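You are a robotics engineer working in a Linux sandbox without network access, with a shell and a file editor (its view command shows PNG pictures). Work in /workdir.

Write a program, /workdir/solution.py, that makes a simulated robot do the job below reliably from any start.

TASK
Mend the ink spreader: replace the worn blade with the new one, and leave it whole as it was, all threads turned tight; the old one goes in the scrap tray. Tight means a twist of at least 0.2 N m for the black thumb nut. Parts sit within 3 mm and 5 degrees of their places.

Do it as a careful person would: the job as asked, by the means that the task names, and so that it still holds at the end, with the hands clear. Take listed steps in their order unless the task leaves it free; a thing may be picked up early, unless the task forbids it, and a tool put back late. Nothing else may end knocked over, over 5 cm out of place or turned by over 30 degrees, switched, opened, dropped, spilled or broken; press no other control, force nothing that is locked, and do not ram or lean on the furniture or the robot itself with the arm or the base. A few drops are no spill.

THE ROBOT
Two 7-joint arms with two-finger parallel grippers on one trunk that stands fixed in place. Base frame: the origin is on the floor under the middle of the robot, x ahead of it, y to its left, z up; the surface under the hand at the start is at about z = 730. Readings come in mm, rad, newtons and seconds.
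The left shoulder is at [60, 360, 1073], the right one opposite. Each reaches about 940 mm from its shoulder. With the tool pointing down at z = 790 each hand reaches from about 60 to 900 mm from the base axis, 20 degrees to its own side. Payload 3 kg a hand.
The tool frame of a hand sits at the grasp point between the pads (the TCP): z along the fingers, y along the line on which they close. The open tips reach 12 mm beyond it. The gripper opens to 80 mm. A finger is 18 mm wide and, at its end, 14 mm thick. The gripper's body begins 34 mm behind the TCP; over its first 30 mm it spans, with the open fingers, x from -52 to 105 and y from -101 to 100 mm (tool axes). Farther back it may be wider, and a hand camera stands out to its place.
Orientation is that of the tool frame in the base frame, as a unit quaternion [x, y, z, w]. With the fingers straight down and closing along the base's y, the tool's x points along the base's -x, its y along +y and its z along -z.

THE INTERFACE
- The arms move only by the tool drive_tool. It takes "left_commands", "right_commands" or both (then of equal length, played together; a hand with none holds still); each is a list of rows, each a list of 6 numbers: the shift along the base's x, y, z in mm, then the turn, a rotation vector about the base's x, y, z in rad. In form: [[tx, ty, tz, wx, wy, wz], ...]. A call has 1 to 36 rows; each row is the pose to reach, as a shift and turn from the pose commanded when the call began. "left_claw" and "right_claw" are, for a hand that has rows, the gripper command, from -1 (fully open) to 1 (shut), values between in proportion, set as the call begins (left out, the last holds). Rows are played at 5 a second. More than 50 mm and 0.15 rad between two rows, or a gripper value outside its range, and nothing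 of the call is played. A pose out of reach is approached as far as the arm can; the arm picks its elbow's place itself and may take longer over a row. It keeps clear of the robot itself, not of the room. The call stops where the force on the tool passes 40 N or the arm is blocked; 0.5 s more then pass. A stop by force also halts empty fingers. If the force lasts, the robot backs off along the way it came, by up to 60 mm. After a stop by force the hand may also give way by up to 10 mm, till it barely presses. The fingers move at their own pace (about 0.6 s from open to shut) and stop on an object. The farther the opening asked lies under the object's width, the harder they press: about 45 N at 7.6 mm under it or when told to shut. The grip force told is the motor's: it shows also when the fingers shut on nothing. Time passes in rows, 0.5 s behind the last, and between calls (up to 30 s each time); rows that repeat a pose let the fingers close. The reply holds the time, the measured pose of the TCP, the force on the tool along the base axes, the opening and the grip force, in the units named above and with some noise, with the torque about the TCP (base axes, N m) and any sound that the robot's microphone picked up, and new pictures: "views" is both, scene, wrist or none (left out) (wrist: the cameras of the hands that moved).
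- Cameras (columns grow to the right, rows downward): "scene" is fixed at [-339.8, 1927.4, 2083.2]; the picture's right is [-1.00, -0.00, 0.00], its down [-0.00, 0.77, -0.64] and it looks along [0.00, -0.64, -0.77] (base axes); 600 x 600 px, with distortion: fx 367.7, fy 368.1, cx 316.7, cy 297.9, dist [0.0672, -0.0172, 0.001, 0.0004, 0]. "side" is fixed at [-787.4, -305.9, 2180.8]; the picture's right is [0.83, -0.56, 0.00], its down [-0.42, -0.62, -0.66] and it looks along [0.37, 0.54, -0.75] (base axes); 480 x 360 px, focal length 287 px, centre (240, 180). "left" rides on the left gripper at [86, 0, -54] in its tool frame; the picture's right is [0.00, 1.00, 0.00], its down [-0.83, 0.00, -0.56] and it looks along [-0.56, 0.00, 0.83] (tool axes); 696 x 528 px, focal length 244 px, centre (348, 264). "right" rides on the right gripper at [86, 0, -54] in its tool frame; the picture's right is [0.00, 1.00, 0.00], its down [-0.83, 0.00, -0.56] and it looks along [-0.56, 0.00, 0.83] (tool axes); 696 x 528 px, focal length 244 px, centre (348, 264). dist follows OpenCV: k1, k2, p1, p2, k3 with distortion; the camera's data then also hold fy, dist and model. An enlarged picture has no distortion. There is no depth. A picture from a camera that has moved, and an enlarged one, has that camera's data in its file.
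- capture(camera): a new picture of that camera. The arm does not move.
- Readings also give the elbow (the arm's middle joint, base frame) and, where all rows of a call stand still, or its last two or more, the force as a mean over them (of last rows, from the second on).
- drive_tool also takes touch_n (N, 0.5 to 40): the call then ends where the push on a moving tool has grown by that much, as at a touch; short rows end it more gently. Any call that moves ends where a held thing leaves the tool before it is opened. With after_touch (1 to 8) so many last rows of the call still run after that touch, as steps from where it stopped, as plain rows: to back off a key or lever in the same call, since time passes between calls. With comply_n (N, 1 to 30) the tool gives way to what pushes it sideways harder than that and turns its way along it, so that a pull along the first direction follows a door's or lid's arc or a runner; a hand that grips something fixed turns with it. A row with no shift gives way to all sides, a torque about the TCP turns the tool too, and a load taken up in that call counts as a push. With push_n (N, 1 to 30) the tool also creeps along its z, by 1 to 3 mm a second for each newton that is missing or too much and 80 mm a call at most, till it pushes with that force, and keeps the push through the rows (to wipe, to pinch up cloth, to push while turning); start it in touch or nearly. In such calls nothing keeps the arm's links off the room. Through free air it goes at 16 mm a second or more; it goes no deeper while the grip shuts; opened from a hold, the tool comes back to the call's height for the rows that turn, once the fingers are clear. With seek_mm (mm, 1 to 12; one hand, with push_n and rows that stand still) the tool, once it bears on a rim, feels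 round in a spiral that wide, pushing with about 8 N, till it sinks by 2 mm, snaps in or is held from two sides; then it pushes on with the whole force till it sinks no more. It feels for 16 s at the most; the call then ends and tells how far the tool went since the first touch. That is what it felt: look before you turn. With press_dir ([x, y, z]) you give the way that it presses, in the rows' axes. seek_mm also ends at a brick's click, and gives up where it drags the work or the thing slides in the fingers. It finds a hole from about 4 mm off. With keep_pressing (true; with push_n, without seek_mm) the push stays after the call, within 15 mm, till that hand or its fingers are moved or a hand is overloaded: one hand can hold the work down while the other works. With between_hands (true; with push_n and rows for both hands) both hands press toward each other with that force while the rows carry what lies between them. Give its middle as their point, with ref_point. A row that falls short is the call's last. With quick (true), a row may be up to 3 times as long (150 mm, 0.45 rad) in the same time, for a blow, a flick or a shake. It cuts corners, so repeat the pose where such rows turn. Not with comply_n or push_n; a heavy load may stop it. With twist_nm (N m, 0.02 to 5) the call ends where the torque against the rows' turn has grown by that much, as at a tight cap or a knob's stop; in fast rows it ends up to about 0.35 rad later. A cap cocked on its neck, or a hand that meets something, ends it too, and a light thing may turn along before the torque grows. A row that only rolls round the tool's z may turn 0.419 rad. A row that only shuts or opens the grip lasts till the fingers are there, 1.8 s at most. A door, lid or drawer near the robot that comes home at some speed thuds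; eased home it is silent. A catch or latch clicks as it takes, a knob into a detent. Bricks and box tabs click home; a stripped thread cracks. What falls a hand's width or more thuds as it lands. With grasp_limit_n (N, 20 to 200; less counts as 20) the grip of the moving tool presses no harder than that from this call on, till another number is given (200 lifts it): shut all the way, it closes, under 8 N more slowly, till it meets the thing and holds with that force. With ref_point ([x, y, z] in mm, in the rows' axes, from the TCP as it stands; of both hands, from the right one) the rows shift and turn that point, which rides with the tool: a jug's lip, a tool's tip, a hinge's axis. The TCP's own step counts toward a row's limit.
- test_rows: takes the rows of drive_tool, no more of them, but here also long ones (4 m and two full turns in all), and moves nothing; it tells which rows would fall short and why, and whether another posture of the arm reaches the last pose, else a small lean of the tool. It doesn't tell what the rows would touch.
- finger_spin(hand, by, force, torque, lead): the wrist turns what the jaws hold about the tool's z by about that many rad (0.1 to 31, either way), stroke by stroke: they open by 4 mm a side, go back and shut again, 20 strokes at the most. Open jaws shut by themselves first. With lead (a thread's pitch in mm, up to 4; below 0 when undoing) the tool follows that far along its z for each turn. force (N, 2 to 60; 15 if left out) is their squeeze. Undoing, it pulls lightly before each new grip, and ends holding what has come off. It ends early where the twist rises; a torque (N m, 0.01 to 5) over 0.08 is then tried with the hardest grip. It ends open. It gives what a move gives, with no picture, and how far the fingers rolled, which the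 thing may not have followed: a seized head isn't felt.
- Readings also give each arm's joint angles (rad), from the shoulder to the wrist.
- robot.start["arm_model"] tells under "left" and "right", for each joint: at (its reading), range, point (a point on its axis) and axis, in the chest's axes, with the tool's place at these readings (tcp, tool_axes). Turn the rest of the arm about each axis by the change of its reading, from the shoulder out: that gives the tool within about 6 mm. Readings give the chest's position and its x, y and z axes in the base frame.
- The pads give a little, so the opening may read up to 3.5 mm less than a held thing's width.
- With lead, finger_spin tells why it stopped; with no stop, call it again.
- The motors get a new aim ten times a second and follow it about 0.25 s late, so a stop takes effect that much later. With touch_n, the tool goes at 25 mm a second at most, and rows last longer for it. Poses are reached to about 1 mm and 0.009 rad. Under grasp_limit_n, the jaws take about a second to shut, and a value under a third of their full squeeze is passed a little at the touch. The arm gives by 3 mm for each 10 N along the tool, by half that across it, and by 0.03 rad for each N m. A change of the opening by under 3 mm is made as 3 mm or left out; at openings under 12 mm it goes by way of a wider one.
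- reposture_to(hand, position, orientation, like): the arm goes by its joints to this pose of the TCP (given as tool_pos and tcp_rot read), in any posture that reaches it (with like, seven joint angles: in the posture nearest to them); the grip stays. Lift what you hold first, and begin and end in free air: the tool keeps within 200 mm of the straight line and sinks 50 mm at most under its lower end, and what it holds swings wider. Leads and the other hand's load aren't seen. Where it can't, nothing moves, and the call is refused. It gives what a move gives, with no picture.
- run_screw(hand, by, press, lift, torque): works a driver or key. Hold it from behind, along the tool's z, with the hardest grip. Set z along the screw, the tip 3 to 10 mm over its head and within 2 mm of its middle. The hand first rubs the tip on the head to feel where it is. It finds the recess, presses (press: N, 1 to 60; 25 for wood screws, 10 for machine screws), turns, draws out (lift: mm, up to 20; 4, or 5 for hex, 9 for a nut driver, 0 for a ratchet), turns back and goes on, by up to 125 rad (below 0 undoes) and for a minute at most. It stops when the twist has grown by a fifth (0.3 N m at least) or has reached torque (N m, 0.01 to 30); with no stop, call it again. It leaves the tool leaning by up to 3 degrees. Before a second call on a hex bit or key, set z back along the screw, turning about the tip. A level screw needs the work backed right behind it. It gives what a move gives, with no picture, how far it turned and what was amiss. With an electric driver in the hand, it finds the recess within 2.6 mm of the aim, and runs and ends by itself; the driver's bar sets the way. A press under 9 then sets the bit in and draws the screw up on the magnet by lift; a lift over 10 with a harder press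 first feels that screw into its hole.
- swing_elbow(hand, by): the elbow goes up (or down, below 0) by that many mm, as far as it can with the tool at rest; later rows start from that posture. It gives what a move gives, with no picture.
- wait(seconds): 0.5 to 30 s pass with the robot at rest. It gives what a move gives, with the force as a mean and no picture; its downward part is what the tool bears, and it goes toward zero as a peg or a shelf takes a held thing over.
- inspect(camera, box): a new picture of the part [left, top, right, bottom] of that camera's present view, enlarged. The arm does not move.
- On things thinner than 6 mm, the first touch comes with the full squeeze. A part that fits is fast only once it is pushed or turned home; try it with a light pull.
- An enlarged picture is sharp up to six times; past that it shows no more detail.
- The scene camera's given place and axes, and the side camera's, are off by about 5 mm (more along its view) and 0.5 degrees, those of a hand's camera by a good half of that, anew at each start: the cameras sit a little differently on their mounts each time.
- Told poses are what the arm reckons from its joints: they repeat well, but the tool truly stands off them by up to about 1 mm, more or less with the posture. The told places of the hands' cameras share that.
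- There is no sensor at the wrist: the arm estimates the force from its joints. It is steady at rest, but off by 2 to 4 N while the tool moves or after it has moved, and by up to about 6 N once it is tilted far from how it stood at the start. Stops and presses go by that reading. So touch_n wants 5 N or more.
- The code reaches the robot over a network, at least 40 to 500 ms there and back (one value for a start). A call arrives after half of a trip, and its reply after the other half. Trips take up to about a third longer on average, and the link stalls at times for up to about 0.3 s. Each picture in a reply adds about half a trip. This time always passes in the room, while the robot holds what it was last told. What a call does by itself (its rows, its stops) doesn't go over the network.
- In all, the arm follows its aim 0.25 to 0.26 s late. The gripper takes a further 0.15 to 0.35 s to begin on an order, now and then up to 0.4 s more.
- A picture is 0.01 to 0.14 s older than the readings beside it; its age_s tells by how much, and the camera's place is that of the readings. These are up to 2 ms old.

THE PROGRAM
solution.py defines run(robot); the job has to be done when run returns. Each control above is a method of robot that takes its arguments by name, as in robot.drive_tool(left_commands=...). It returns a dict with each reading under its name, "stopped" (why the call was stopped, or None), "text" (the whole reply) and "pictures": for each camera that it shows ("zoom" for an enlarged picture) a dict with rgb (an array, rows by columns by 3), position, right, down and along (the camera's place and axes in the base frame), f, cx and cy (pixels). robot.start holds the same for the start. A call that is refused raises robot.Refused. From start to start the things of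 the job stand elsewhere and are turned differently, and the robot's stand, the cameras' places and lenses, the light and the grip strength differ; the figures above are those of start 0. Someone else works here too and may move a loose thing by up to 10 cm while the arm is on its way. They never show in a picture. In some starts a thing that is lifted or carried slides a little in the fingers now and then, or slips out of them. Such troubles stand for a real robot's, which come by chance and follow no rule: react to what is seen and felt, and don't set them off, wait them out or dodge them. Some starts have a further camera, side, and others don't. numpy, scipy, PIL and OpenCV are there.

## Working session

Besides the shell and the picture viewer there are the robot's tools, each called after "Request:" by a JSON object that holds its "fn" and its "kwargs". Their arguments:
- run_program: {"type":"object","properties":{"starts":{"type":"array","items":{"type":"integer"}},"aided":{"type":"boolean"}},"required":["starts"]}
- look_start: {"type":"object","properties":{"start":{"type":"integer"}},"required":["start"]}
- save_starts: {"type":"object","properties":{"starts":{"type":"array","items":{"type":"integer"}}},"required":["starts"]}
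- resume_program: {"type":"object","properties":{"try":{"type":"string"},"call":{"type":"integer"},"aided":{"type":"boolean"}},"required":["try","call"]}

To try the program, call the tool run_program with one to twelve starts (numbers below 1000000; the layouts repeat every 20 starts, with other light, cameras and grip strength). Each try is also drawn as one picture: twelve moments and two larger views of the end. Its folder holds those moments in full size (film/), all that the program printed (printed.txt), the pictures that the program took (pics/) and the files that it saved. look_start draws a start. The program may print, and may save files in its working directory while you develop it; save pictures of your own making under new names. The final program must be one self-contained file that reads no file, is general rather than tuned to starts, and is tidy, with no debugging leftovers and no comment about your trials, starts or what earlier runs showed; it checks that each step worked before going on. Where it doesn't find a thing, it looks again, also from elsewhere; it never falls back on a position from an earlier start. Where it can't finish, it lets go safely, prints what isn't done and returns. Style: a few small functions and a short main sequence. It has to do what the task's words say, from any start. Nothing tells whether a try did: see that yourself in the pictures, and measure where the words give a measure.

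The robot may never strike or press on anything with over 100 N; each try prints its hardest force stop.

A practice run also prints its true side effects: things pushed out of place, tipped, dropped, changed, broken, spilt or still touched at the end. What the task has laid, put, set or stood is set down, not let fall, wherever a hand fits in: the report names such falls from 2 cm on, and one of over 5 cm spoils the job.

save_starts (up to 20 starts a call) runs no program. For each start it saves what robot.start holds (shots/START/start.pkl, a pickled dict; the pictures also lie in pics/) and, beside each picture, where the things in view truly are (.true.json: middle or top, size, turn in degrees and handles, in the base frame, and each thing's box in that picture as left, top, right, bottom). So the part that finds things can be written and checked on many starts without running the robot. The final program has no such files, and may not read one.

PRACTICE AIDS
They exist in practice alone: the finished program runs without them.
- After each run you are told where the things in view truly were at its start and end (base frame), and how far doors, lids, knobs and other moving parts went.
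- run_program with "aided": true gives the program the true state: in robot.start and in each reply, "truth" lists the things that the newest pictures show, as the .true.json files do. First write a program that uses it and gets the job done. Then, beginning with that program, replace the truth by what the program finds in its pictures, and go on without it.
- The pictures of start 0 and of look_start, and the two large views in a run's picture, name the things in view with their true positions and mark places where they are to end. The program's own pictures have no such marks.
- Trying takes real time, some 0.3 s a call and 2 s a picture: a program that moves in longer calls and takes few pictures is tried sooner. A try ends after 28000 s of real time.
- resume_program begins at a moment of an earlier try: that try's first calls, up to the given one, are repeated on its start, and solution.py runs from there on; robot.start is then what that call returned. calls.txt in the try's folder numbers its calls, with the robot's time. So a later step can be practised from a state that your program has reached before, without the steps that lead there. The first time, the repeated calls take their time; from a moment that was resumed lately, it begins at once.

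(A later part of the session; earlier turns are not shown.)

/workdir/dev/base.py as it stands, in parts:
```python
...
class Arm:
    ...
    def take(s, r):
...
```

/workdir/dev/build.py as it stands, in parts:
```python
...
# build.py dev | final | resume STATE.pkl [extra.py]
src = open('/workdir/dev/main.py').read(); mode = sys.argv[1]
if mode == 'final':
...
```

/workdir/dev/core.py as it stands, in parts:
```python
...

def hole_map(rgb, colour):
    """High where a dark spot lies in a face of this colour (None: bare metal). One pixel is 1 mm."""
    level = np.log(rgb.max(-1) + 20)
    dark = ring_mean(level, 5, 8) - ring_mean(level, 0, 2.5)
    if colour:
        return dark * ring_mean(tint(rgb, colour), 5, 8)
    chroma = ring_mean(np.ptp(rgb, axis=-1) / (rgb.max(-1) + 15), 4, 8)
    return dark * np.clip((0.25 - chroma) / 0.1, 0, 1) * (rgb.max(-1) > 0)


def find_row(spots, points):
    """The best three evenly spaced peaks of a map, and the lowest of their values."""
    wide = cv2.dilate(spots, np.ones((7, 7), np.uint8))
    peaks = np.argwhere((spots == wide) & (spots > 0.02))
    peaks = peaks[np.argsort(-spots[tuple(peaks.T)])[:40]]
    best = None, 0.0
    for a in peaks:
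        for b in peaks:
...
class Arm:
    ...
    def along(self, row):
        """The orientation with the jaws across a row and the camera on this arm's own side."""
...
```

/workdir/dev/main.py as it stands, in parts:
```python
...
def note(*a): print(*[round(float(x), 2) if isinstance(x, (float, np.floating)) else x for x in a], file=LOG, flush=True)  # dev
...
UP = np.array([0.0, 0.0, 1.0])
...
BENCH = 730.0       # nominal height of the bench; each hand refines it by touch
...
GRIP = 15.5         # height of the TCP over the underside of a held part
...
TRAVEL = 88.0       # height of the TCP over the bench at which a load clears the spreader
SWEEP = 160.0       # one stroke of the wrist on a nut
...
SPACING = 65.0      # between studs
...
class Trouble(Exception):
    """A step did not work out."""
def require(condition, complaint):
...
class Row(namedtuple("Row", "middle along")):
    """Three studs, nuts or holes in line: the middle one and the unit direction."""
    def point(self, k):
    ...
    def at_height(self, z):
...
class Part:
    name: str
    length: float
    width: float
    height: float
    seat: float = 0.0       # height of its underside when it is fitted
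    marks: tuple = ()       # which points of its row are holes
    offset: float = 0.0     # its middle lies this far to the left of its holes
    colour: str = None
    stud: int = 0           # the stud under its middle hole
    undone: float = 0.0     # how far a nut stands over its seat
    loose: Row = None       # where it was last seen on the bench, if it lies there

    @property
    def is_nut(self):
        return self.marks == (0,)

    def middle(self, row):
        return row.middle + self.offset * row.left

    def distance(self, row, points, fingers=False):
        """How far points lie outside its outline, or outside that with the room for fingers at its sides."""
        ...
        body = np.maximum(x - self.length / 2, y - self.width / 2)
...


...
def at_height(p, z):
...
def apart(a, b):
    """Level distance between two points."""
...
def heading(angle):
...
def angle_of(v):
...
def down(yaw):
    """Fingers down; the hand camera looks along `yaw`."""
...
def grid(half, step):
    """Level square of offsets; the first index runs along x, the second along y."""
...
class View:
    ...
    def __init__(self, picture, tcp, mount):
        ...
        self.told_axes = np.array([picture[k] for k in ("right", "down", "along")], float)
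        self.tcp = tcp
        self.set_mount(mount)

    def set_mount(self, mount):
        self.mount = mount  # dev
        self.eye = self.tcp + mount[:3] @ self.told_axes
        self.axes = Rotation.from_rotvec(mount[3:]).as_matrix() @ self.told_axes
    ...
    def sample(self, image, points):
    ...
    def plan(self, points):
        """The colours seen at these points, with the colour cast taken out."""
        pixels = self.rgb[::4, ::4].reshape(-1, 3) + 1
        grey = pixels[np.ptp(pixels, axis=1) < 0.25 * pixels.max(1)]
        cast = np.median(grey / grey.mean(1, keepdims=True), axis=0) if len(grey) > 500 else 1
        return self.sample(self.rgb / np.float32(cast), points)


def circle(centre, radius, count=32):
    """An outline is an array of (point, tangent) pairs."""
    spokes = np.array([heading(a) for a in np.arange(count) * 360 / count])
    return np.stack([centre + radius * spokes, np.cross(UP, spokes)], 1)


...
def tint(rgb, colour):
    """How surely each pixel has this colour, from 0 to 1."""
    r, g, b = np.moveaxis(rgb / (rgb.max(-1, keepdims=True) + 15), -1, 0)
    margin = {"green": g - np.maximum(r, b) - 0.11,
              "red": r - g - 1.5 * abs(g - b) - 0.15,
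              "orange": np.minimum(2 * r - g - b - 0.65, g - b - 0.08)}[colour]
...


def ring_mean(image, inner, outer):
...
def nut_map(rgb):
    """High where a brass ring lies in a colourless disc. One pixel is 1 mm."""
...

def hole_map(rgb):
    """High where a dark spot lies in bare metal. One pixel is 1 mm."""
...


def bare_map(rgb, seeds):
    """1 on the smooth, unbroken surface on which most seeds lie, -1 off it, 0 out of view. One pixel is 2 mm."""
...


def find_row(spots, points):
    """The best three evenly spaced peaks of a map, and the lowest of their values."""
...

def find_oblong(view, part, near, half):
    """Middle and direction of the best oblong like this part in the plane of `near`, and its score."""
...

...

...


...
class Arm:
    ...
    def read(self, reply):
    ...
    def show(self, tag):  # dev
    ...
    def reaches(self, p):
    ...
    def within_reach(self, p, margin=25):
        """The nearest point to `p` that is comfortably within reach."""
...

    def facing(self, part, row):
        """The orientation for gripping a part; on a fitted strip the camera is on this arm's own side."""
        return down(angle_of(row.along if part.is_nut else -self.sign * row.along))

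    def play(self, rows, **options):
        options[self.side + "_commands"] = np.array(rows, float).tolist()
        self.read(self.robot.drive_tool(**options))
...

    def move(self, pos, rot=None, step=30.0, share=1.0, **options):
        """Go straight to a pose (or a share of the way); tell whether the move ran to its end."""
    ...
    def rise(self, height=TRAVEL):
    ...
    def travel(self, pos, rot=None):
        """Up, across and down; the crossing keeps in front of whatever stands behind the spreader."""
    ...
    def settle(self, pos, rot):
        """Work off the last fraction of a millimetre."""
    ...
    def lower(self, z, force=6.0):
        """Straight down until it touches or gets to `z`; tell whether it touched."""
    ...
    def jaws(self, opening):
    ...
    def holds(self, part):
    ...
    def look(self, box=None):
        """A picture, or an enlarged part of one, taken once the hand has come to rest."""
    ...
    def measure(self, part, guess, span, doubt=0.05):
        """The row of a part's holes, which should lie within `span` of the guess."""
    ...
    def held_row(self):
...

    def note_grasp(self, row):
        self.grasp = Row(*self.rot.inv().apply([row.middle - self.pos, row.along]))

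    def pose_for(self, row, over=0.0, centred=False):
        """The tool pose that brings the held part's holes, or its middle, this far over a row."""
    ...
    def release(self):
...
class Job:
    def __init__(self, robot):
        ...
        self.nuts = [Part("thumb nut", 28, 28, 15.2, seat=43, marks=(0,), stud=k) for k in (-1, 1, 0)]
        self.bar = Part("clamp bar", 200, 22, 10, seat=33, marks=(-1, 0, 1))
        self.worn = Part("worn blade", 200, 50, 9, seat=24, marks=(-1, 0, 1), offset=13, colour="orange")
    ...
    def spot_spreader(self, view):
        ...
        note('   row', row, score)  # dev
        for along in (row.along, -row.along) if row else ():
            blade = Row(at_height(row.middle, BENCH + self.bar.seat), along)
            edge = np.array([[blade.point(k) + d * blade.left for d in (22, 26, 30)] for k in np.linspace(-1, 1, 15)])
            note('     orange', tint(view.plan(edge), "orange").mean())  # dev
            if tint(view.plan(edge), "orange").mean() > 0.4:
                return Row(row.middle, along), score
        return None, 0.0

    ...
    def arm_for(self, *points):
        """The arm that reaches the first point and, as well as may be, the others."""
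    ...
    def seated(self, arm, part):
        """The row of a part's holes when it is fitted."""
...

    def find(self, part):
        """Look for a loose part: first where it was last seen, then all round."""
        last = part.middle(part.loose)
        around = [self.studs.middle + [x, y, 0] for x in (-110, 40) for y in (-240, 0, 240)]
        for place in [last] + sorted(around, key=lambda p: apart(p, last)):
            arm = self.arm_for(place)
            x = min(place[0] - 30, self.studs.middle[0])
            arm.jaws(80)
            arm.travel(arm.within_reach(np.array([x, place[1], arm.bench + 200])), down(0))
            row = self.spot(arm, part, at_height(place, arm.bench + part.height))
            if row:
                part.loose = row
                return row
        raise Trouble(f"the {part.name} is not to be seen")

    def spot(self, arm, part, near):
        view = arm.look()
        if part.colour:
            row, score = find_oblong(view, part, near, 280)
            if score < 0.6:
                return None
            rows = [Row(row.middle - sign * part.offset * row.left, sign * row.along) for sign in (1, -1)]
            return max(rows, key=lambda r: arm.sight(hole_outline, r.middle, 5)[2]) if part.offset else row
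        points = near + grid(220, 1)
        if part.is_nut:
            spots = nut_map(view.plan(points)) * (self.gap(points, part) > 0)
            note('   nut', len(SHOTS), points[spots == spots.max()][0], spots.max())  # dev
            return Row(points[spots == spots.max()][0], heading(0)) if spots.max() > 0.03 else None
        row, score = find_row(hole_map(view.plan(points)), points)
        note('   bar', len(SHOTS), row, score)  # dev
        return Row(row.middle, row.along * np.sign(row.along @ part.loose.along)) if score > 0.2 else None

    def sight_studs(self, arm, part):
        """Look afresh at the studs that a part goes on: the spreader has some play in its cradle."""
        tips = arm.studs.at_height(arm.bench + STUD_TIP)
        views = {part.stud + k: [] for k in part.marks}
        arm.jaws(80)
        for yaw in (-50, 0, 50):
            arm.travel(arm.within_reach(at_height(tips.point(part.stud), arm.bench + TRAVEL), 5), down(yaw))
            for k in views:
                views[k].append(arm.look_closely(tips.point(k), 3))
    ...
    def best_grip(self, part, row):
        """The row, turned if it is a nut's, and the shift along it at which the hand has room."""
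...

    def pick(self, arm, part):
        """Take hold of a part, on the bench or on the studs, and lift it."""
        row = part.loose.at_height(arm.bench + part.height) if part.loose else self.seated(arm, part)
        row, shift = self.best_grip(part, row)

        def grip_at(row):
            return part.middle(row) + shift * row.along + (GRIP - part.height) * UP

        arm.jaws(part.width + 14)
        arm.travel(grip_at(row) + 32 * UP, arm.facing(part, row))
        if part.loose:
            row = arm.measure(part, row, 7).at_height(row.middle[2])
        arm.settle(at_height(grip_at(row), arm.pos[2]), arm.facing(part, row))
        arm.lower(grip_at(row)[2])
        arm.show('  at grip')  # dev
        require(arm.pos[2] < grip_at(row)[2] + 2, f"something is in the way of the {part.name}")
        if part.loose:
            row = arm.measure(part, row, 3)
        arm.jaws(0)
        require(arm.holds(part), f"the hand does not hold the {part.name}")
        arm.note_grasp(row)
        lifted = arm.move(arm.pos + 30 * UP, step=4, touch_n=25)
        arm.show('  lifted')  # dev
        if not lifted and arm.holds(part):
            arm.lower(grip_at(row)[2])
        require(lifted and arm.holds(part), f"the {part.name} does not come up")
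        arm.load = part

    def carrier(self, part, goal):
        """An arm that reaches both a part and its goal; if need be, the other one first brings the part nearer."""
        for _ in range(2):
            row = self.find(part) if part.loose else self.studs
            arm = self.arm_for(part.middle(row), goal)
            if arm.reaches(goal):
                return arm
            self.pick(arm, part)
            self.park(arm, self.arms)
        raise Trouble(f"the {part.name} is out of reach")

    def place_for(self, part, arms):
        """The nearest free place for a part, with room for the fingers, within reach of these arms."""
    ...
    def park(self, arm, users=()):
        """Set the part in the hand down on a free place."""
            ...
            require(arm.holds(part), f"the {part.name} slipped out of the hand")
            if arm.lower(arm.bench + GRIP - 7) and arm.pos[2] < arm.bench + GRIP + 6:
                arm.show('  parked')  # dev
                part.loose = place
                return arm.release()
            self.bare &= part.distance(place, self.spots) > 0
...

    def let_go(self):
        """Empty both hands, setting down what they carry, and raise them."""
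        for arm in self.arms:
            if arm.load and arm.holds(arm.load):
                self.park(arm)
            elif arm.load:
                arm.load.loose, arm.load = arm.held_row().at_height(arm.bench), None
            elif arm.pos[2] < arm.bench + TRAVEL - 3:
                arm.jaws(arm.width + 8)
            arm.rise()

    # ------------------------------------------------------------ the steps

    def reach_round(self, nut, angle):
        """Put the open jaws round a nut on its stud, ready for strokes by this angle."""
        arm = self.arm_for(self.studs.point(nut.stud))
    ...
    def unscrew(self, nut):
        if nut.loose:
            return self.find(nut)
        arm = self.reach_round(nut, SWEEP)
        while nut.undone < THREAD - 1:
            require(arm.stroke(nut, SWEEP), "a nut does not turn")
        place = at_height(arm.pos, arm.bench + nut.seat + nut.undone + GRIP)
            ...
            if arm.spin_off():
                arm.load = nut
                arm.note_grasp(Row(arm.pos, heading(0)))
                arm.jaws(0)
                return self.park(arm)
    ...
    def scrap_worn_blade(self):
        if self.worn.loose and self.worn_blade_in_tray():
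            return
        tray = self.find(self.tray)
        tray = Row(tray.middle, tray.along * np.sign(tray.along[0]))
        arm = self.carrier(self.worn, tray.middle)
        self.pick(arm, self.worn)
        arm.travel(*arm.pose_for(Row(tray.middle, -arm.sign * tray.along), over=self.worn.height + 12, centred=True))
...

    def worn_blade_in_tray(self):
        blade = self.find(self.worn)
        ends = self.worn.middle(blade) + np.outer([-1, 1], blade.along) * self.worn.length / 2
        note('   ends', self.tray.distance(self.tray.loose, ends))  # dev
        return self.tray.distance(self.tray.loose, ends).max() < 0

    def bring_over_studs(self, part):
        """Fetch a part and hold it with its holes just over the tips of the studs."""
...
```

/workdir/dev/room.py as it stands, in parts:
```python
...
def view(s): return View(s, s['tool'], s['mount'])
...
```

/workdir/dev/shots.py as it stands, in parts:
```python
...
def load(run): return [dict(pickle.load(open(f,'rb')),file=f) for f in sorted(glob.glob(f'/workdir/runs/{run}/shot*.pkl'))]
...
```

```bash
cd /workdir && python3 - <<'E'
s=open('dev/main.py').read()
def rep(a,b,n=1):
    global s
    assert s.count(a)>=1,(a,s.count(a))
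    s=s.replace(a,b,n)
def between(a,b,new):
    global s
    i=s.index(a); j=s.index(b,i)
    s=s[:i]+new+s[j:]

rep('''    margin = {"green": g - np.maximum(r, b) - 0.11,
''','''    margin = {"grey": 0.25 - np.ptp([r, g, b], axis=0),
              "green": g - np.maximum(r, b) - 0.11,
''')
between('def hole_map(rgb):','def bare_map(','''def hole_map(rgb, colour):
    """High where a dark spot lies in a surface of this colour. One pixel is 1 mm."""
    level = np.log(rgb.max(-1) + 20)
    dark = ring_mean(level, 5, 8) - ring_mean(level, 0, 2.5)
    return dark * ring_mean(tint(rgb, colour), 4, 8) * (rgb.max(-1) > 0)


def relief(views, part, near):
    """How well all views show one of a part's holes over each place round `near`, and the points where they do."""
    points, lifts = near + grid(200, 1), np.arange(-4, 62, 2)
    plans = ([view.plan(points + lift * UP) for view in views] for lift in lifts)
    maps = np.array([np.min([nut_map(p) if part.is_nut else hole_map(p, part.colour) for p in pair], axis=0)
                     for pair in plans])
    return maps.max(0), points + lifts[maps.argmax(0)][..., None] * UP


''')
rep('''        self.tcp = tcp
        self.set_mount(mount)
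''','''        self.tcp = tcp
        self.set_mount(mount)
        pixels = self.rgb[::4, ::4].reshape(-1, 3) + 1
        grey = pixels[np.ptp(pixels, axis=1) < 0.25 * pixels.max(1)]
        self.cast = np.median(grey / grey.mean(1, keepdims=True), axis=0) if len(grey) > 500 else 1
''')
between('''        pixels = self.rgb[::4, ::4].reshape(-1, 3) + 1
        grey = pixels[np.ptp(pixels, axis=1) < 0.25 * pixels.max(1)]
        cast =''','\n\ndef circle(','''        return self.sample(self.rgb, points) / np.float32(self.cast)
''')
rep('''seat=33, marks=(-1, 0, 1))''','''seat=33, marks=(-1, 0, 1), colour="grey")''')
rep('''    loose: Row = None       # where it was last seen on the bench, if it lies there
''','''    loose: Row = None       # where it was last seen, unless it is on the studs
    perched: bool = False   # it has fallen and lies on other things
''')
between('    def facing(self, part, row):','    def play(self','''    def facing(self, part, row):
        """The orientation for gripping a part; on a fitted strip the camera is on this arm's own side."""
        slope = Rotation.from_rotvec(-np.arcsin(row.along[2]) * row.left)
        return slope * down(angle_of(row.along if part.is_nut else -self.sign * row.along))

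''')
between('    def find(self, part):','    def sight_studs(','''    def find(self, part):
        """Look for a loose part: first where it was last seen, then all round."""
        last = part.middle(part.loose)
        around = [self.studs.middle + [x, y, 0] for x in (-110, 40) for y in (-240, 0, 240)]
        for place in [last] + sorted(around, key=lambda p: apart(p, last)):
            arm = self.arm_for(place)
            row, seat = self.spot(arm, part, at_height(place, arm.bench + part.height)), self.seated(arm, part)
            if apart((row or part.loose).middle, seat.middle) < 4 and (row or seat).middle[2] < seat.middle[2] + 9:
                part.loose, part.perched = None, False      # it has dropped onto its studs
                note('   on its studs')  # dev
                return
            if row:
                part.perched = row.middle[2] + SPACING * abs(row.along[2]) > arm.bench + part.height + 5
                part.loose = row if part.perched else row.at_height(arm.bench + part.height)
                return
        raise Trouble(f"the {part.name} is not to be seen")

    def spot(self, arm, part, near):
        """The row of a part that lies about this place, seen from two sides, or None."""
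        over = arm.within_reach(np.array([min(near[0] - 30, self.studs.middle[0]), near[1], arm.bench + 200]), 60)
        views = []
        arm.jaws(80)
        for side in (45, -45) if part.marks else (0,):
            arm.travel(over + [0, side * arm.sign, 0], down(0))
            views.append(arm.look())
        if not part.marks:
            row, score = find_oblong(views[0], part, near, 280)
            return row if score > 0.6 else None
        spots, points = relief(views, part, near)
        if part.is_nut:
            for other in self.nuts:
                if other is not part:
                    spots[other.distance(other.loose or self.seated(arm, other), points) < 0] = 0
            note('   nut', len(SHOTS), points[spots == spots.max()][0], spots.max())  # dev
            return Row(points[spots == spots.max()][0], heading(0)) if spots.max() > 0.03 else None
        row, score = find_row(spots, points)
        note('   strip', len(SHOTS), part.name, row, score)  # dev
        if score < 0.2:
            return None
        rows = [Row(row.middle, sign * row.along) for sign in (1, -1)]
        if part.offset:
            return max(rows, key=lambda r: sticks_out(views[0], part, r))
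        return max(rows, key=lambda r: r.along @ part.loose.along)

''')
between('        for along in (row.along, -row.along) if row else ():','        return None, 0.0','''        for along in (row.along, -row.along) if row else ():
            if sticks_out(view, self.worn, Row(at_height(row.middle, BENCH + self.bar.seat), along)) > 0.4:
                return Row(row.middle, along), score
''')
rep('''def find_oblong(''','''def sticks_out(view, blade, row):
    """How much of a blade's colour shows to the left of this row, where its edge should be."""
    edge = np.array([[row.point(k) + d * row.left for d in (22, 26, 30)] for k in np.linspace(-1, 1, 15)])
    return tint(view.plan(edge), blade.colour).mean()


def find_oblong(''')
between('    def pick(self, arm, part):','    def place_for(','''    def pick(self, arm, part):
        """Take hold of a part, wherever it lies, and lift it."""
        row = part.loose or self.seated(arm, part)
        if part.loose and not part.perched:
            row = row.at_height(arm.bench + part.height)
        row, shift = self.best_grip(part, row)
        doubt = 5.0 if part.perched else 0.05

        def grip_at(row):
            return part.middle(row) + shift * row.along + (GRIP - part.height) * UP

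        arm.jaws(part.width + 14)
        arm.travel(grip_at(row) + 32 * UP, arm.facing(part, row))
        if part.loose:
            row = arm.measure(part, row, 7, doubt)
        arm.settle(at_height(grip_at(row), arm.pos[2]), arm.facing(part, row))
        arm.lower(grip_at(row)[2] - 6 * part.perched)
        arm.show('  at grip')  # dev
        require(arm.pos[2] < grip_at(row)[2] + 2, f"something is in the way of the {part.name}")
        if part.loose and not part.perched:
            row = arm.measure(part, row, 3)
        arm.jaws(0)
        require(arm.holds(part), f"the hand does not hold the {part.name}")
        arm.take(part, row)
        if not arm.move(arm.pos + 30 * UP, step=4, touch_n=25) and arm.holds(part):
            arm.lower(grip_at(row)[2])
            arm.release()
            raise Trouble(f"the {part.name} does not come up")
        arm.show('  lifted')  # dev
        require(arm.holds(part), f"the {part.name} slipped out of the hand")

    def carrier(self, part, goal):
        """An arm that reaches both a part and its goal; if need be, the part is first laid on a better place."""
        for _ in range(3):
            if part.loose:
                self.find(part)
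            arm = self.arm_for(part.middle(part.loose or self.studs), goal)
            if arm.reaches(goal) and not part.perched:
                return arm
            self.pick(arm, part)
            self.park(arm, self.arms)
        raise Trouble(f"the {part.name} is out of reach")

''')
rep('''    def note_grasp(self, row):
        self.grasp =''','''    def take(self, part, row):
        """Note that the hand holds a part, and where."""
        self.load = part
        self.grasp =''')
rep('''                arm.load = nut
                arm.note_grasp(Row(arm.pos, heading(0)))
''','''                arm.take(nut, Row(arm.pos, heading(0)))
''')
rep('''        arm.note_grasp(row)
        arm.settle(*arm.pose_for(tips, over=3))''','''        arm.take(part, row)
        arm.settle(*arm.pose_for(tips, over=3))''')
rep('''            if arm.lower(arm.bench + GRIP - 7) and arm.pos[2] < arm.bench + GRIP + 6:
                arm.show('  parked')  # dev
                part.loose = place
''','''            if arm.lower(arm.bench + GRIP - 7) and (part.perched or arm.pos[2] < arm.bench + GRIP + 6):
                arm.show('  parked')  # dev
                part.loose, part.perched = place, False
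''')
between('    def let_go(self):','    # ------------------------------------------------------------ the steps','''    def let_go(self):
        """Empty both hands, setting down what they carry, and raise them; look for what has slipped out."""
        for arm in self.arms:
            part = arm.load
            if part and arm.holds(part):
                self.park(arm)
            elif part:
                part.loose, arm.load = arm.held_row(), None
                arm.rise()
                self.find(part)
            elif arm.pos[2] < arm.bench + TRAVEL - 3:
                arm.jaws(arm.width + 8)
                arm.rise()

''')
rep('''        if nut.loose:
            return self.find(nut)
        arm = self.reach_round(nut, SWEEP)''','''        if nut.loose:
            self.carrier(nut, self.studs.point(nut.stud))
        if nut.loose:
            return
        arm = self.reach_round(nut, SWEEP)''')
rep('''        tray = self.find(self.tray)
        tray = Row(tray.middle, tray.along * np.sign(tray.along[0]))
''','''        self.find(self.tray)
        tray = self.tray.loose._replace(along=self.tray.loose.along * np.sign(self.tray.loose.along[0]))
''')
between('    def worn_blade_in_tray(self):','    def bring_over_studs','''    def worn_blade_in_tray(self):
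        blade = self.worn.loose
        ends = self.worn.middle(blade) + np.outer([-1, 1], blade.along) * self.worn.length / 2
        note('   ends', self.tray.distance(self.tray.loose, ends), ends[:, 2])  # dev
        return self.tray.distance(self.tray.loose, ends).max() < -8 and ends[:, 2].max() < BENCH + self.tray.height

''')
rep('''        if self.worn.loose and self.worn_blade_in_tray():
            return
        self.find(self.tray)
''','''        self.find(self.tray)
        if self.worn.loose and self.worn_blade_in_tray():
            return
''')
open('dev/main.py','w').write(s)
E
cat > dev/x_slip.py <<'E'

import random
SLIP = dict(nut=0.25, strip=0.6, most=5)
_Job = Job
class Job(_Job):
    def __init__(s, robot):
        super().__init__(robot); robot.job = s
        robot.rnd = random.Random(int(s.arms[0].first_view.rgb.sum()) + SEED)
SEED = 0
class Counted(Counted):
    due = None; carried = None; drops = 0; now = 0
    def drive_tool(s, **o):
        side = 'left' if 'left_commands' in o else 'right'; arm = s.job.arms[side == 'right']; key = side + '_commands'; rows = np.array(o[key]); part = arm.load
        def play(**k): s.calls += 1; return s._r.drive_tool(**k)
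        if part is not s.carried:
            s.carried, s.due = part, None
            if part and not part.perched and s.drops < SLIP['most'] and s.rnd.random() < SLIP['nut' if part.is_nut else 'strip']:
                s.due = s.rnd.uniform(0, 22) + (0 if part.is_nut and not part.loose else 8)
        if s.due is None or not np.abs(rows).max() or 'push_n' in o: return play(**o)
        if s.due > len(rows) - 1: s.due -= len(rows) - 1; return play(**o)
        k = int(s.due); s.due = None; base = np.zeros(6)
        if k:
            r = play(**dict(o, **{key: rows[:k].tolist()})); base = rows[k - 1]
            if r['stopped']: return r
        rest = [np.r_[q[:3] - base[:3], (Rotation.from_rotvec(q[3:]) * Rotation.from_rotvec(base[3:]).inv()).as_rotvec()].tolist() for q in rows[k:k + 2]]
        r = play(**dict(o, **{key: rest, side + '_claw': 1 - (part.width + 6) / 40})); s.drops += 1
        r = play(**{key: [[0] * 6] * 6}); r = play(**{key: [[0] * 6], side + '_claw': 1})
        s.calls += 1; c = s._r.capture(camera='scene')
        name = {'thumb nut': 'black thumb nut', 'clamp bar': 'long clamp bar'}.get(part.name, part.name)
        note('DROP', len(SHOTS), part.name, part.stud, 'hand', np.round(np.array(r[side + '_tool_pos']) - s.job.studs.middle), [(np.round(np.array(t['centre']) - s.job.studs.middle).tolist(), t['yaw'], t['tilt']) for t in c.get('truth', []) if t['name'].endswith(name)])
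        return dict(r, stopped='the held thing left the tool')
E
python3 dev/build.py dev && cat dev/x_slip.py >> solution.py && python3 -m py_compile solution.py && python3 - <<'E'
import json,glob
f=sorted(glob.glob('/workdir/shots/*/pics/*scene.true.json'))[0]
for t in json.load(open(f))[:20] if isinstance(json.load(open(f)),list) else json.load(open(f)).items(): print(t)
E
```

```text
1019 lines
('time_s', 0.0)
('things', [{'name': 'new blade', 'centre': [645.0, -108.0, 734.0], 'size': [200.0, 50.0, 9.0], 'yaw': 14.0, 'tilt': 0, 'foot_top_z': [730.0, 739.0], 'box': [145, 182, 180, 192]}, {'name': 'long clamp bar', 'centre': [731.0, 90.0, 768.0], 'size': [200.0, 22.0, 10.0], 'yaw': -90.0, 'tilt': 0, 'foot_top_z': [763.0, 773.0], 'box': [129, 191, 145, 213]}, {'name': 'black thumb nut', 'centre': [731.0, 155.0, 780.0], 'size': [28.0, 28.0, 15.0], 'yaw': -90.0, 'tilt': 0, 'foot_top_z': [773.0, 788.0]}, {'name': 'black thumb nut', 'centre': [731.0, 90.0, 780.0], 'size': [28.0, 28.0, 15.0], 'yaw': -90.0, 'tilt': 0, 'foot_top_z': [773.0, 788.0]}, {'name': 'black thumb nut', 'centre': [731.0, 25.0, 780.0], 'size': [28.0, 28.0, 15.0], 'yaw': -90.0, 'tilt': 0, 'foot_top_z': [773.0, 788.0]}, {'name': 'worn blade', 'centre': [718.0, 90.0, 758.0], 'size': [200.0, 50.0, 9.0], 'yaw': -90.0, 'tilt': 0, 'foot_top_z': [754.0, 763.0], 'box': [130, 192, 150, 214]}, {'name': 'blade scrap', 'top': [685.0, 310.0, 734.0], 'size': [89.0, 239.0], 'yaw': -86.0}, {'name': 'scrap tray', 'centre': [685.0, 310.0, 742.0], 'size': [95.0, 245.0, 25.0], 'yaw': -86.0, 'tilt': 0, 'foot_top_z': [730.0, 755.0], 'box': [109, 221, 159, 237]}, {'name': 'squeegee handle', 'centre': [765.0, 90.0, 760.0], 'size': [200.0, 100.0, 37.0], 'yaw': -90.0, 'tilt': 0, 'foot_top_z': [742.0, 779.0], 'box': [117, 191, 138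, 214]}, {'name': 'red lock', 'centre': [595.0, 590.0, 740.0], 'size': [24.0, 50.0, 21.0], 'yaw': -75.0, 'tilt': 0, 'foot_top_z': [730.0, 750.0], 'box': [130, 262, 142, 269]}, {'name': 'drop block', 'centre': [700.0, 540.0, 742.0], 'size': [27.0, 50.0, 23.0], 'yaw': -100.0, 'tilt': 0, 'foot_top_z': [730.0, 753.0], 'box': [111, 254, 125, 262]}])
```

Request:
{"fn": "run_program", "kwargs": {"starts": [60,61,62,63,64,65,66,67], "aided": true}}

```text
start 60: the program ran to its end; ended at 691 s after 401 calls; force stops 0; side effects: none; picture: runs/026_start60/film.png
truly, at the start (base frame, mm): new blade middle [645.0, -108.0, 734.0], turned 14.0 degrees; long clamp bar middle [731.0, 90.0, 768.0], turned -90.0 degrees; black thumb nut middle [731.0, 155.0, 780.0], turned -90.0 degrees; black thumb nut middle [731.0, 90.0, 780.0], turned -90.0 degrees; black thumb nut middle [731.0, 25.0, 780.0], turned -90.0 degrees; worn blade middle [718.0, 90.0, 758.0], turned -90.0 degrees; blade scrap top [685.0, 310.0, 734.0], turned -86.0 degrees; red thumb nut middle [630.0, -485.0, 737.0], turned -90.0 degrees; red thumb nut middle [695.0, -485.0, 737.0], turned -90.0 degrees; scrap tray middle [685.0, 310.0, 742.0], turned -86.0 degrees; squeegee handle middle [765.0, 90.0, 760.0], turned -90.0 degrees; short clamp bar middle [830.0, -485.0, 735.0], turned 1.0 degrees; corner guide middle [645.0, -560.0, 738.0], turned 4.0 degrees; corner guide middle [727.0, -560.0, 738.0], turned -85.0 degrees
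truly, at the end (base frame, mm): new blade middle [590.0, -135.0, 734.0], turned 13.0 degrees; long clamp bar middle [591.0, 115.0, 735.0], turned -90.0 degrees; black thumb nut middle [651.0, 181.0, 737.0], turned -2.0 degrees; black thumb nut middle [652.0, 93.0, 737.0], turned -4.0 degrees; black thumb nut middle [652.0, 6.0, 737.0], turned -4.0 degrees; worn blade middle [718.0, 91.0, 758.0], turned -90.0 degrees; blade scrap top [685.0, 310.0, 734.0], turned -86.0 degrees; red thumb nut middle [630.0, -485.0, 737.0], turned -90.0 degrees; red lock middle [595.0, 590.0, 740.0], turned -75.0 degrees; corner guide middle [645.0, -560.0, 738.0], turned 4.0 degrees; red thumb nut middle [695.0, -485.0, 737.0], turned -90.0 degrees; scrap tray middle [685.0, 310.0, 742.0], turned -86.0 degrees; drop block middle [700.0, 540.0, 742.0], turned -100.0 degrees; letter r block middle [595.0, 700.0, 742.0], turned -165.0 degrees; corner guide middle [727.0, -560.0, 738.0], turned -85.0 degrees
retry: unscrew the thumb nut slipped out of the hand
retry: lift_bar a move was stopped
retry: lift_bar the clamp bar slipped out of the hand
retry: lift_bar the clamp bar is not where it should be
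retry: lift_bar the clamp bar is not where it should be
retry: lift_bar the clamp bar is not where it should be
Stopped while taking the clamp bar off: the clamp bar is not where it should be. Not done: taking the clamp bar off; putting the worn blade in the scrap tray; fitting the new blade; fitting the clamp bar; screwing nut 1 on; screwing nut 3 on; screwing nut 2 on

start 61: the program ran to its end; ended at 1269 s after 846 calls; force stops 0; side effects: none; picture: runs/026_start61/film.png
truly, at the start (base frame, mm): new blade middle [628.0, -243.0, 734.0], turned -79.0 degrees; long clamp bar middle [731.0, -60.0, 768.0], turned -90.0 degrees; black thumb nut middle [731.0, 5.0, 780.0], turned -90.0 degrees; black thumb nut middle [731.0, -60.0, 780.0], turned -90.0 degrees; black thumb nut middle [731.0, -125.0, 780.0], turned -90.0 degrees; worn blade middle [718.0, -60.0, 758.0], turned -90.0 degrees; blade scrap top [698.0, 202.0, 734.0], turned -74.0 degrees; scrap tray middle [698.0, 202.0, 742.0], turned -74.0 degrees; squeegee handle middle [765.0, -60.0, 760.0], turned -90.0 degrees; drop block middle [700.0, 390.0, 742.0], turned -100.0 degrees; red lock middle [595.0, 440.0, 740.0], turned -75.0 degrees; red thumb nut middle [630.0, -635.0, 737.0], turned -90.0 degrees
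truly, at the end (base frame, mm): new blade middle [720.0, -59.0, 758.0], turned 90.0 degrees; long clamp bar middle [675.0, -50.0, 735.0], turned -97.0 degrees; black thumb nut middle [630.0, 36.0, 737.0], turned 156.0 degrees; black thumb nut middle [624.0, -58.0, 737.0], turned -86.0 degrees; black thumb nut middle [638.0, -150.0, 737.0], turned -93.0 degrees; worn blade middle [697.0, 200.0, 738.0], turned 17.0 degrees; blade scrap top [698.0, 201.0, 734.0], turned -73.0 degrees; red lock middle [595.0, 440.0, 740.0], turned -75.0 degrees; letter r block middle [595.0, 550.0, 742.0], turned -165.0 degrees; drop block middle [700.0, 390.0, 742.0], turned -100.0 degrees; letter n block middle [590.0, 670.0, 742.0], turned -82.0 degrees; red thumb nut middle [630.0, -635.0, 737.0], turned -90.0 degrees
retry: fit_strip a move was stopped
retry: fit_strip a move was stopped
retry: fit_strip there is no room for the new blade
retry: fit_strip the new blade does not go down on the studs
retry: fit_strip something is in the way of the clamp bar
retry: fit_strip a move was stopped
retry: fit_strip something is in the way of the clamp bar
retry: fit_strip something is in the way of the clamp bar
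retry: fit_strip something is in the way of the clamp bar
Stopped while fitting the clamp bar: something is in the way of the clamp bar. Not done: fitting the clamp bar; screwing nut 1 on; screwing nut 3 on; screwing nut 2 on

start 62: the program ran to its end; ended at 608 s after 340 calls; force stops 0; side effects: none; picture: runs/026_start62/film.png
truly, at the start (base frame, mm): new blade middle [594.0, -324.0, 734.0], turned 180.0 degrees; long clamp bar middle [681.0, -60.0, 768.0], turned -90.0 degrees; black thumb nut middle [681.0, 5.0, 780.0], turned -90.0 degrees; black thumb nut middle [681.0, -60.0, 780.0], turned -90.0 degrees; black thumb nut middle [681.0, -125.0, 780.0], turned -90.0 degrees; worn blade middle [668.0, -60.0, 758.0], turned -90.0 degrees; blade scrap top [822.0, 223.0, 734.0], turned -82.0 degrees; squeegee handle middle [715.0, -60.0, 760.0], turned -90.0 degrees; drop block middle [650.0, 390.0, 742.0], turned -100.0 degrees; red lock middle [545.0, 440.0, 740.0], turned -75.0 degrees; red thumb nut middle [580.0, -635.0, 737.0], turned -90.0 degrees; scrap tray middle [822.0, 223.0, 742.0], turned -82.0 degrees; red thumb nut middle [645.0, -635.0, 737.0], turned -90.0 degrees
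truly, at the end (base frame, mm): new blade middle [594.0, -324.0, 734.0], turned 180.0 degrees; long clamp bar middle [632.0, -60.0, 741.0], turned -89.0 degrees; black thumb nut middle [599.0, 33.0, 737.0], turned -4.0 degrees; black thumb nut middle [597.0, -60.0, 737.0], turned -94.0 degrees; black thumb nut middle [598.0, -150.0, 737.0], turned -94.0 degrees; worn blade middle [668.0, -59.0, 758.0], turned -90.0 degrees; blade scrap top [822.0, 223.0, 734.0], turned -82.0 degrees; red lock middle [545.0, 440.0, 740.0], turned -75.0 degrees; letter r block middle [545.0, 550.0, 742.0], turned -165.0 degrees; drop block middle [650.0, 390.0, 742.0], turned -100.0 degrees; red thumb nut middle [580.0, -635.0, 737.0], turned -90.0 degrees; letter n block middle [540.0, 670.0, 742.0], turned -82.0 degrees; red thumb nut middle [645.0, -635.0, 737.0], turned -90.0 degrees
retry: lift_bar a move was stopped
retry: lift_bar the clamp bar is not where it should be
retry: lift_bar the clamp bar is not where it should be
retry: lift_bar the clamp bar is not where it should be
retry: lift_bar the clamp bar is not where it should be
Stopped while taking the clamp bar off: the clamp bar is not where it should be. Not done: taking the clamp bar off; putting the worn blade in the scrap tray; fitting the new blade; fitting the clamp bar; screwing nut 1 on; screwing nut 3 on; screwing nut 2 on

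start 63: the program ran to its end; ended at 1695 s after 1118 calls; force stops 0; side effects: none; picture: runs/026_start63/film.png
truly, at the start (base frame, mm): new blade middle [449.0, -154.0, 734.0], turned 105.0 degrees; long clamp bar middle [581.0, -60.0, 768.0], turned -90.0 degrees; black thumb nut middle [581.0, 5.0, 780.0], turned -90.0 degrees; black thumb nut middle [581.0, -60.0, 780.0], turned -90.0 degrees; black thumb nut middle [581.0, -125.0, 780.0], turned -90.0 degrees; worn blade middle [568.0, -60.0, 758.0], turned -90.0 degrees; blade scrap top [511.0, 208.0, 734.0], turned -86.0 degrees; scrap tray middle [511.0, 208.0, 742.0], turned -86.0 degrees; drop block middle [550.0, 390.0, 742.0], turned -100.0 degrees; letter t block middle [655.0, 395.0, 742.0], turned 80.0 degrees; squeegee handle middle [615.0, -60.0, 760.0], turned -90.0 degrees; red lock middle [445.0, 440.0, 740.0], turned -75.0 degrees
truly, at the end (base frame, mm): new blade middle [568.0, -60.0, 758.0], turned -89.0 degrees; long clamp bar middle [581.0, -60.0, 768.0], turned -90.0 degrees; black thumb nut middle [580.0, 5.0, 780.0], turned -91.0 degrees; black thumb nut middle [581.0, -60.0, 780.0], turned -93.0 degrees; black thumb nut middle [582.0, -125.0, 780.0], turned -92.0 degrees; worn blade middle [511.0, 208.0, 738.0], turned 3.0 degrees; blade scrap top [510.0, 208.0, 734.0], turned -86.0 degrees; red lock middle [445.0, 440.0, 740.0], turned -75.0 degrees; letter r block middle [445.0, 550.0, 742.0], turned -165.0 degrees; drop block middle [550.0, 390.0, 742.0], turned -100.0 degrees; red thumb nut middle [480.0, -635.0, 737.0], turned -90.0 degrees; scrap tray middle [510.0, 208.0, 742.0], turned -86.0 degrees; letter n block middle [440.0,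 670.0, 742.0], turned -82.0 degrees; letter t block middle [655.0, 395.0, 742.0], turned 80.0 degrees; red thumb nut middle [545.0, -635.0, 737.0], turned -90.0 degrees; corner guide middle [495.0, -710.0, 738.0], turned 4.0 degrees
retry: unscrew a move was stopped
retry: lift_bar a move was stopped
retry: lift_bar a move was stopped
retry: scrap_worn_blade a move was stopped
retry: scrap_worn_blade there is no room for the worn blade
retry: fit_strip a move was stopped
retry: screw_on a nut does not meet its stud
The blade is replaced and the three nuts are tight.

start 64: the program ran to its end; ended at 820 s after 304 calls; force stops 1, the hardest at 40 N; side effects: blade nut2 is still touched; picture: runs/026_start64/film.png
truly, at the start (base frame, mm): new blade middle [735.0, -151.0, 734.0], turned -151.0 degrees; long clamp bar middle [681.0, 90.0, 768.0], turned -90.0 degrees; black thumb nut middle [681.0, 155.0, 780.0], turned -90.0 degrees; black thumb nut middle [681.0, 90.0, 780.0], turned -90.0 degrees; black thumb nut middle [681.0, 25.0, 780.0], turned -90.0 degrees; worn blade middle [668.0, 90.0, 758.0], turned -90.0 degrees; blade scrap top [633.0, 368.0, 734.0], turned -98.0 degrees; scrap tray middle [633.0, 368.0, 742.0], turned -98.0 degrees; drop block middle [650.0, 540.0, 742.0], turned -100.0 degrees; squeegee handle middle [715.0, 90.0, 760.0], turned -90.0 degrees; red lock middle [545.0, 590.0, 740.0], turned -75.0 degrees; letter t block middle [755.0, 545.0, 742.0], turned 80.0 degrees
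truly, at the end (base frame, mm): new blade middle [735.0, -151.0, 734.0], turned -151.0 degrees; long clamp bar middle [681.0, 90.0, 768.0], turned -90.0 degrees; black thumb nut middle [681.0, 155.0, 780.0], turned -90.0 degrees; black thumb nut middle [681.0, 90.0, 780.0], turned -90.0 degrees; black thumb nut middle [601.0, 189.0, 738.0], turned 91.0 degrees; worn blade middle [668.0, 90.0, 758.0], turned -90.0 degrees; blade scrap top [633.0, 368.0, 734.0], turned -98.0 degrees; squeegee handle middle [715.0, 91.0, 760.0], turned -90.0 degrees; scrap tray middle [633.0, 368.0, 742.0], turned -98.0 degrees; red thumb nut middle [580.0, -485.0, 737.0], turned -90.0 degrees; drop block middle [650.0, 540.0, 742.0], turned -100.0 degrees; squeegee leaflet middle [968.0, 190.0, 863.0], turned -89.0 degrees; corner guide middle [595.0, -560.0, 738.0], turned 4.0 degrees; red thumb nut middle [645.0, -485.0, 737.0], turned -90.0 degrees; letter t block middle [755.0, 545.0, 742.0], turned 80.0 degrees; red lock middle [545.0, 590.0, 740.0], turned -75.0 degrees
retry: unscrew a move was stopped
retry: unscrew a nut does not come off
retry: unscrew a nut does not come off
retry: unscrew the thumb nut can't be set down
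retry: unscrew the thumb nut can't be set down
Stopped while taking nut 1 off: the thumb nut can't be set down. Not done: taking nut 1 off; taking nut 3 off; taking nut 2 off; taking the clamp bar off; putting the worn blade in the scrap tray; fitting the new blade; fitting the clamp bar; screwing nut 1 on; screwing nut 3 on; screwing nut 2 on
retry: stand_clear the thumb nut can't be set down
retry: stand_clear the thumb nut can't be set down
retry: stand_clear the thumb nut can't be set down
retry: stand_clear the thumb nut can't be set down
retry: stand_clear the thumb nut can't be set down
Not done: taking the hands away.

start 65: the program ran to its end; ended at 579 s after 345 calls; force stops 0; side effects: none; picture: runs/026_start65/film.png
truly, at the start (base frame, mm): new blade middle [626.0, 176.0, 734.0], turned 70.0 degrees; long clamp bar middle [731.0, 90.0, 768.0], turned -90.0 degrees; black thumb nut middle [731.0, 155.0, 780.0], turned -90.0 degrees; black thumb nut middle [731.0, 90.0, 780.0], turned -90.0 degrees; black thumb nut middle [731.0, 25.0, 780.0], turned -90.0 degrees; worn blade middle [718.0, 90.0, 758.0], turned -90.0 degrees; blade scrap top [733.0, 380.0, 734.0], turned -101.0 degrees; scrap tray middle [733.0, 380.0, 742.0], turned -101.0 degrees; red lock middle [595.0, 590.0, 740.0], turned -75.0 degrees; drop block middle [700.0, 540.0, 742.0], turned -100.0 degrees; squeegee handle middle [765.0, 90.0, 760.0], turned -90.0 degrees
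truly, at the end (base frame, mm): new blade middle [626.0, 176.0, 734.0], turned 70.0 degrees; long clamp bar middle [681.0, 43.0, 741.0], turned -89.0 degrees; black thumb nut middle [646.0, 112.0, 737.0], turned 13.0 degrees; black thumb nut middle [613.0, 34.0, 737.0], turned -1.0 degrees; black thumb nut middle [642.0, 2.0, 737.0], turned 2.0 degrees; worn blade middle [718.0, 91.0, 758.0], turned -90.0 degrees; blade scrap top [733.0, 380.0, 734.0], turned -101.0 degrees; red thumb nut middle [630.0, -485.0, 737.0], turned -90.0 degrees; red lock middle [595.0, 590.0, 740.0], turned -75.0 degrees; corner guide middle [645.0, -560.0, 738.0], turned 4.0 degrees; red thumb nut middle [695.0, -485.0, 737.0], turned -90.0 degrees; drop block middle [700.0, 540.0, 742.0], turned -100.0 degrees; scrap tray middle [733.0, 380.0, 742.0], turned -101.0 degrees; letter r block middle [595.0, 700.0, 742.0], turned -165.0 degrees; corner guide middle [727.0, -560.0, 738.0], turned -85.0 degrees
retry: lift_bar a move was stopped
retry: lift_bar the clamp bar is not where it should be
retry: lift_bar the clamp bar is not where it should be
retry: lift_bar the clamp bar is not where it should be
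retry: lift_bar the clamp bar is not where it should be
Stopped while taking the clamp bar off: the clamp bar is not where it should be. Not done: taking the clamp bar off; putting the worn blade in the scrap tray; fitting the new blade; fitting the clamp bar; screwing nut 1 on; screwing nut 3 on; screwing nut 2 on

start 66: the program ran to its end; ended at 1390 s after 885 calls; force stops 0; side effects: none; picture: runs/026_start66/film.png
truly, at the start (base frame, mm): new blade middle [635.0, -201.0, 734.0], turned -180.0 degrees; long clamp bar middle [731.0, 40.0, 768.0], turned -90.0 degrees; black thumb nut middle [731.0, 105.0, 780.0], turned -90.0 degrees; black thumb nut middle [731.0, 40.0, 780.0], turned -90.0 degrees; black thumb nut middle [731.0, -25.0, 780.0], turned -90.0 degrees; worn blade middle [718.0, 40.0, 758.0], turned -90.0 degrees; blade scrap top [667.0, 286.0, 734.0], turned -83.0 degrees; scrap tray middle [667.0, 286.0, 742.0], turned -83.0 degrees; drop block middle [700.0, 490.0, 742.0], turned -100.0 degrees; red lock middle [595.0, 540.0, 740.0], turned -75.0 degrees; letter t block middle [805.0, 495.0, 742.0], turned 80.0 degrees; squeegee handle middle [765.0, 40.0, 760.0], turned -90.0 degrees; letter r block middle [595.0, 650.0, 742.0], turned -165.0 degrees; red thumb nut middle [630.0, -535.0, 737.0], turned -90.0 degrees
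truly, at the end (base frame, mm): new blade middle [718.0, 41.0, 758.0], turned -90.0 degrees; long clamp bar middle [731.0, 40.0, 768.0], turned -91.0 degrees; black thumb nut middle [731.0, 105.0, 780.0], turned -91.0 degrees; black thumb nut middle [731.0, 40.0, 780.0], turned -92.0 degrees; black thumb nut middle [730.0, -25.0, 780.0], turned -5.0 degrees; worn blade middle [667.0, 284.0, 738.0], turned 8.0 degrees; blade scrap top [668.0, 285.0, 734.0], turned -83.0 degrees; red lock middle [595.0, 540.0, 740.0], turned -75.0 degrees; red thumb nut middle [630.0, -535.0, 737.0], turned -90.0 degrees; letter r block middle [595.0, 650.0, 742.0], turned -165.0 degrees; scrap tray middle [668.0, 285.0, 742.0], turned -83.0 degrees; drop block middle [700.0, 490.0, 742.0], turned -100.0 degrees; corner guide middle [645.0, -610.0, 738.0], turned 4.0 degrees; red thumb nut middle [695.0, -535.0, 737.0], turned -90.0 degrees
retry: lift_bar a move was stopped
retry: screw_on a move was stopped
The blade is replaced and the three nuts are tight.

start 67: the program ran to its end; ended at 1195 s after 718 calls; force stops 0; side effects: none; picture: runs/026_start67/film.png
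truly, at the start (base frame, mm): new blade middle [585.0, -196.0, 734.0], turned -6.0 degrees; long clamp bar middle [681.0, 40.0, 768.0], turned -90.0 degrees; black thumb nut middle [681.0, 105.0, 780.0], turned -90.0 degrees; black thumb nut middle [681.0, 40.0, 780.0], turned -90.0 degrees; black thumb nut middle [681.0, -25.0, 780.0], turned -90.0 degrees; worn blade middle [668.0, 40.0, 758.0], turned -90.0 degrees; blade scrap top [742.0, 347.0, 734.0], turned -75.0 degrees; scrap tray middle [742.0, 347.0, 742.0], turned -75.0 degrees; drop block middle [650.0, 490.0, 742.0], turned -100.0 degrees; red lock middle [545.0, 540.0, 740.0], turned -75.0 degrees; letter t block middle [755.0, 495.0, 742.0], turned 80.0 degrees; squeegee handle middle [715.0, 40.0, 760.0], turned -90.0 degrees; red thumb nut middle [645.0, -535.0, 737.0], turned -90.0 degrees; red thumb nut middle [580.0, -535.0, 737.0], turned -90.0 degrees; letter r block middle [545.0, 650.0, 742.0], turned -165.0 degrees; short clamp bar middle [780.0, -535.0, 735.0], turned 1.0 degrees
truly, at the end (base frame, mm): new blade middle [669.0, 41.0, 758.0], turned -90.0 degrees; long clamp bar middle [630.0, 40.0, 735.0], turned -87.0 degrees; black thumb nut middle [601.0, 132.0, 737.0], turned -4.0 degrees; black thumb nut middle [600.0, 40.0, 737.0], turned -4.0 degrees; black thumb nut middle [600.0, -50.0, 737.0], turned -93.0 degrees; worn blade middle [741.0, 348.0, 738.0], turned 15.0 degrees; blade scrap top [742.0, 347.0, 734.0], turned -75.0 degrees; red lock middle [545.0, 540.0, 740.0], turned -75.0 degrees; red thumb nut middle [580.0, -535.0, 737.0], turned -90.0 degrees; drop block middle [650.0, 490.0, 742.0], turned -100.0 degrees; red thumb nut middle [645.0, -535.0, 737.0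], turned -90.0 degrees; corner guide middle [595.0, -610.0, 738.0], turned 4.0 degrees; corner guide middle [677.0, -610.0, 738.0], turned -85.0 degrees
retry: lift_bar a move was stopped
retry: lift_bar the clamp bar is not where it should be
retry: lift_bar a move was stopped
retry: fit_strip a move was stopped
retry: fit_strip something is in the way of the clamp bar
retry: fit_strip something is in the way of the clamp bar
retry: fit_strip something is in the way of the clamp bar
retry: fit_strip something is in the way of the clamp bar
Stopped while fitting the clamp bar: something is in the way of the clamp bar. Not done: fitting the clamp bar; screwing nut 1 on; screwing nut 3 on; screwing nut 2 on
```

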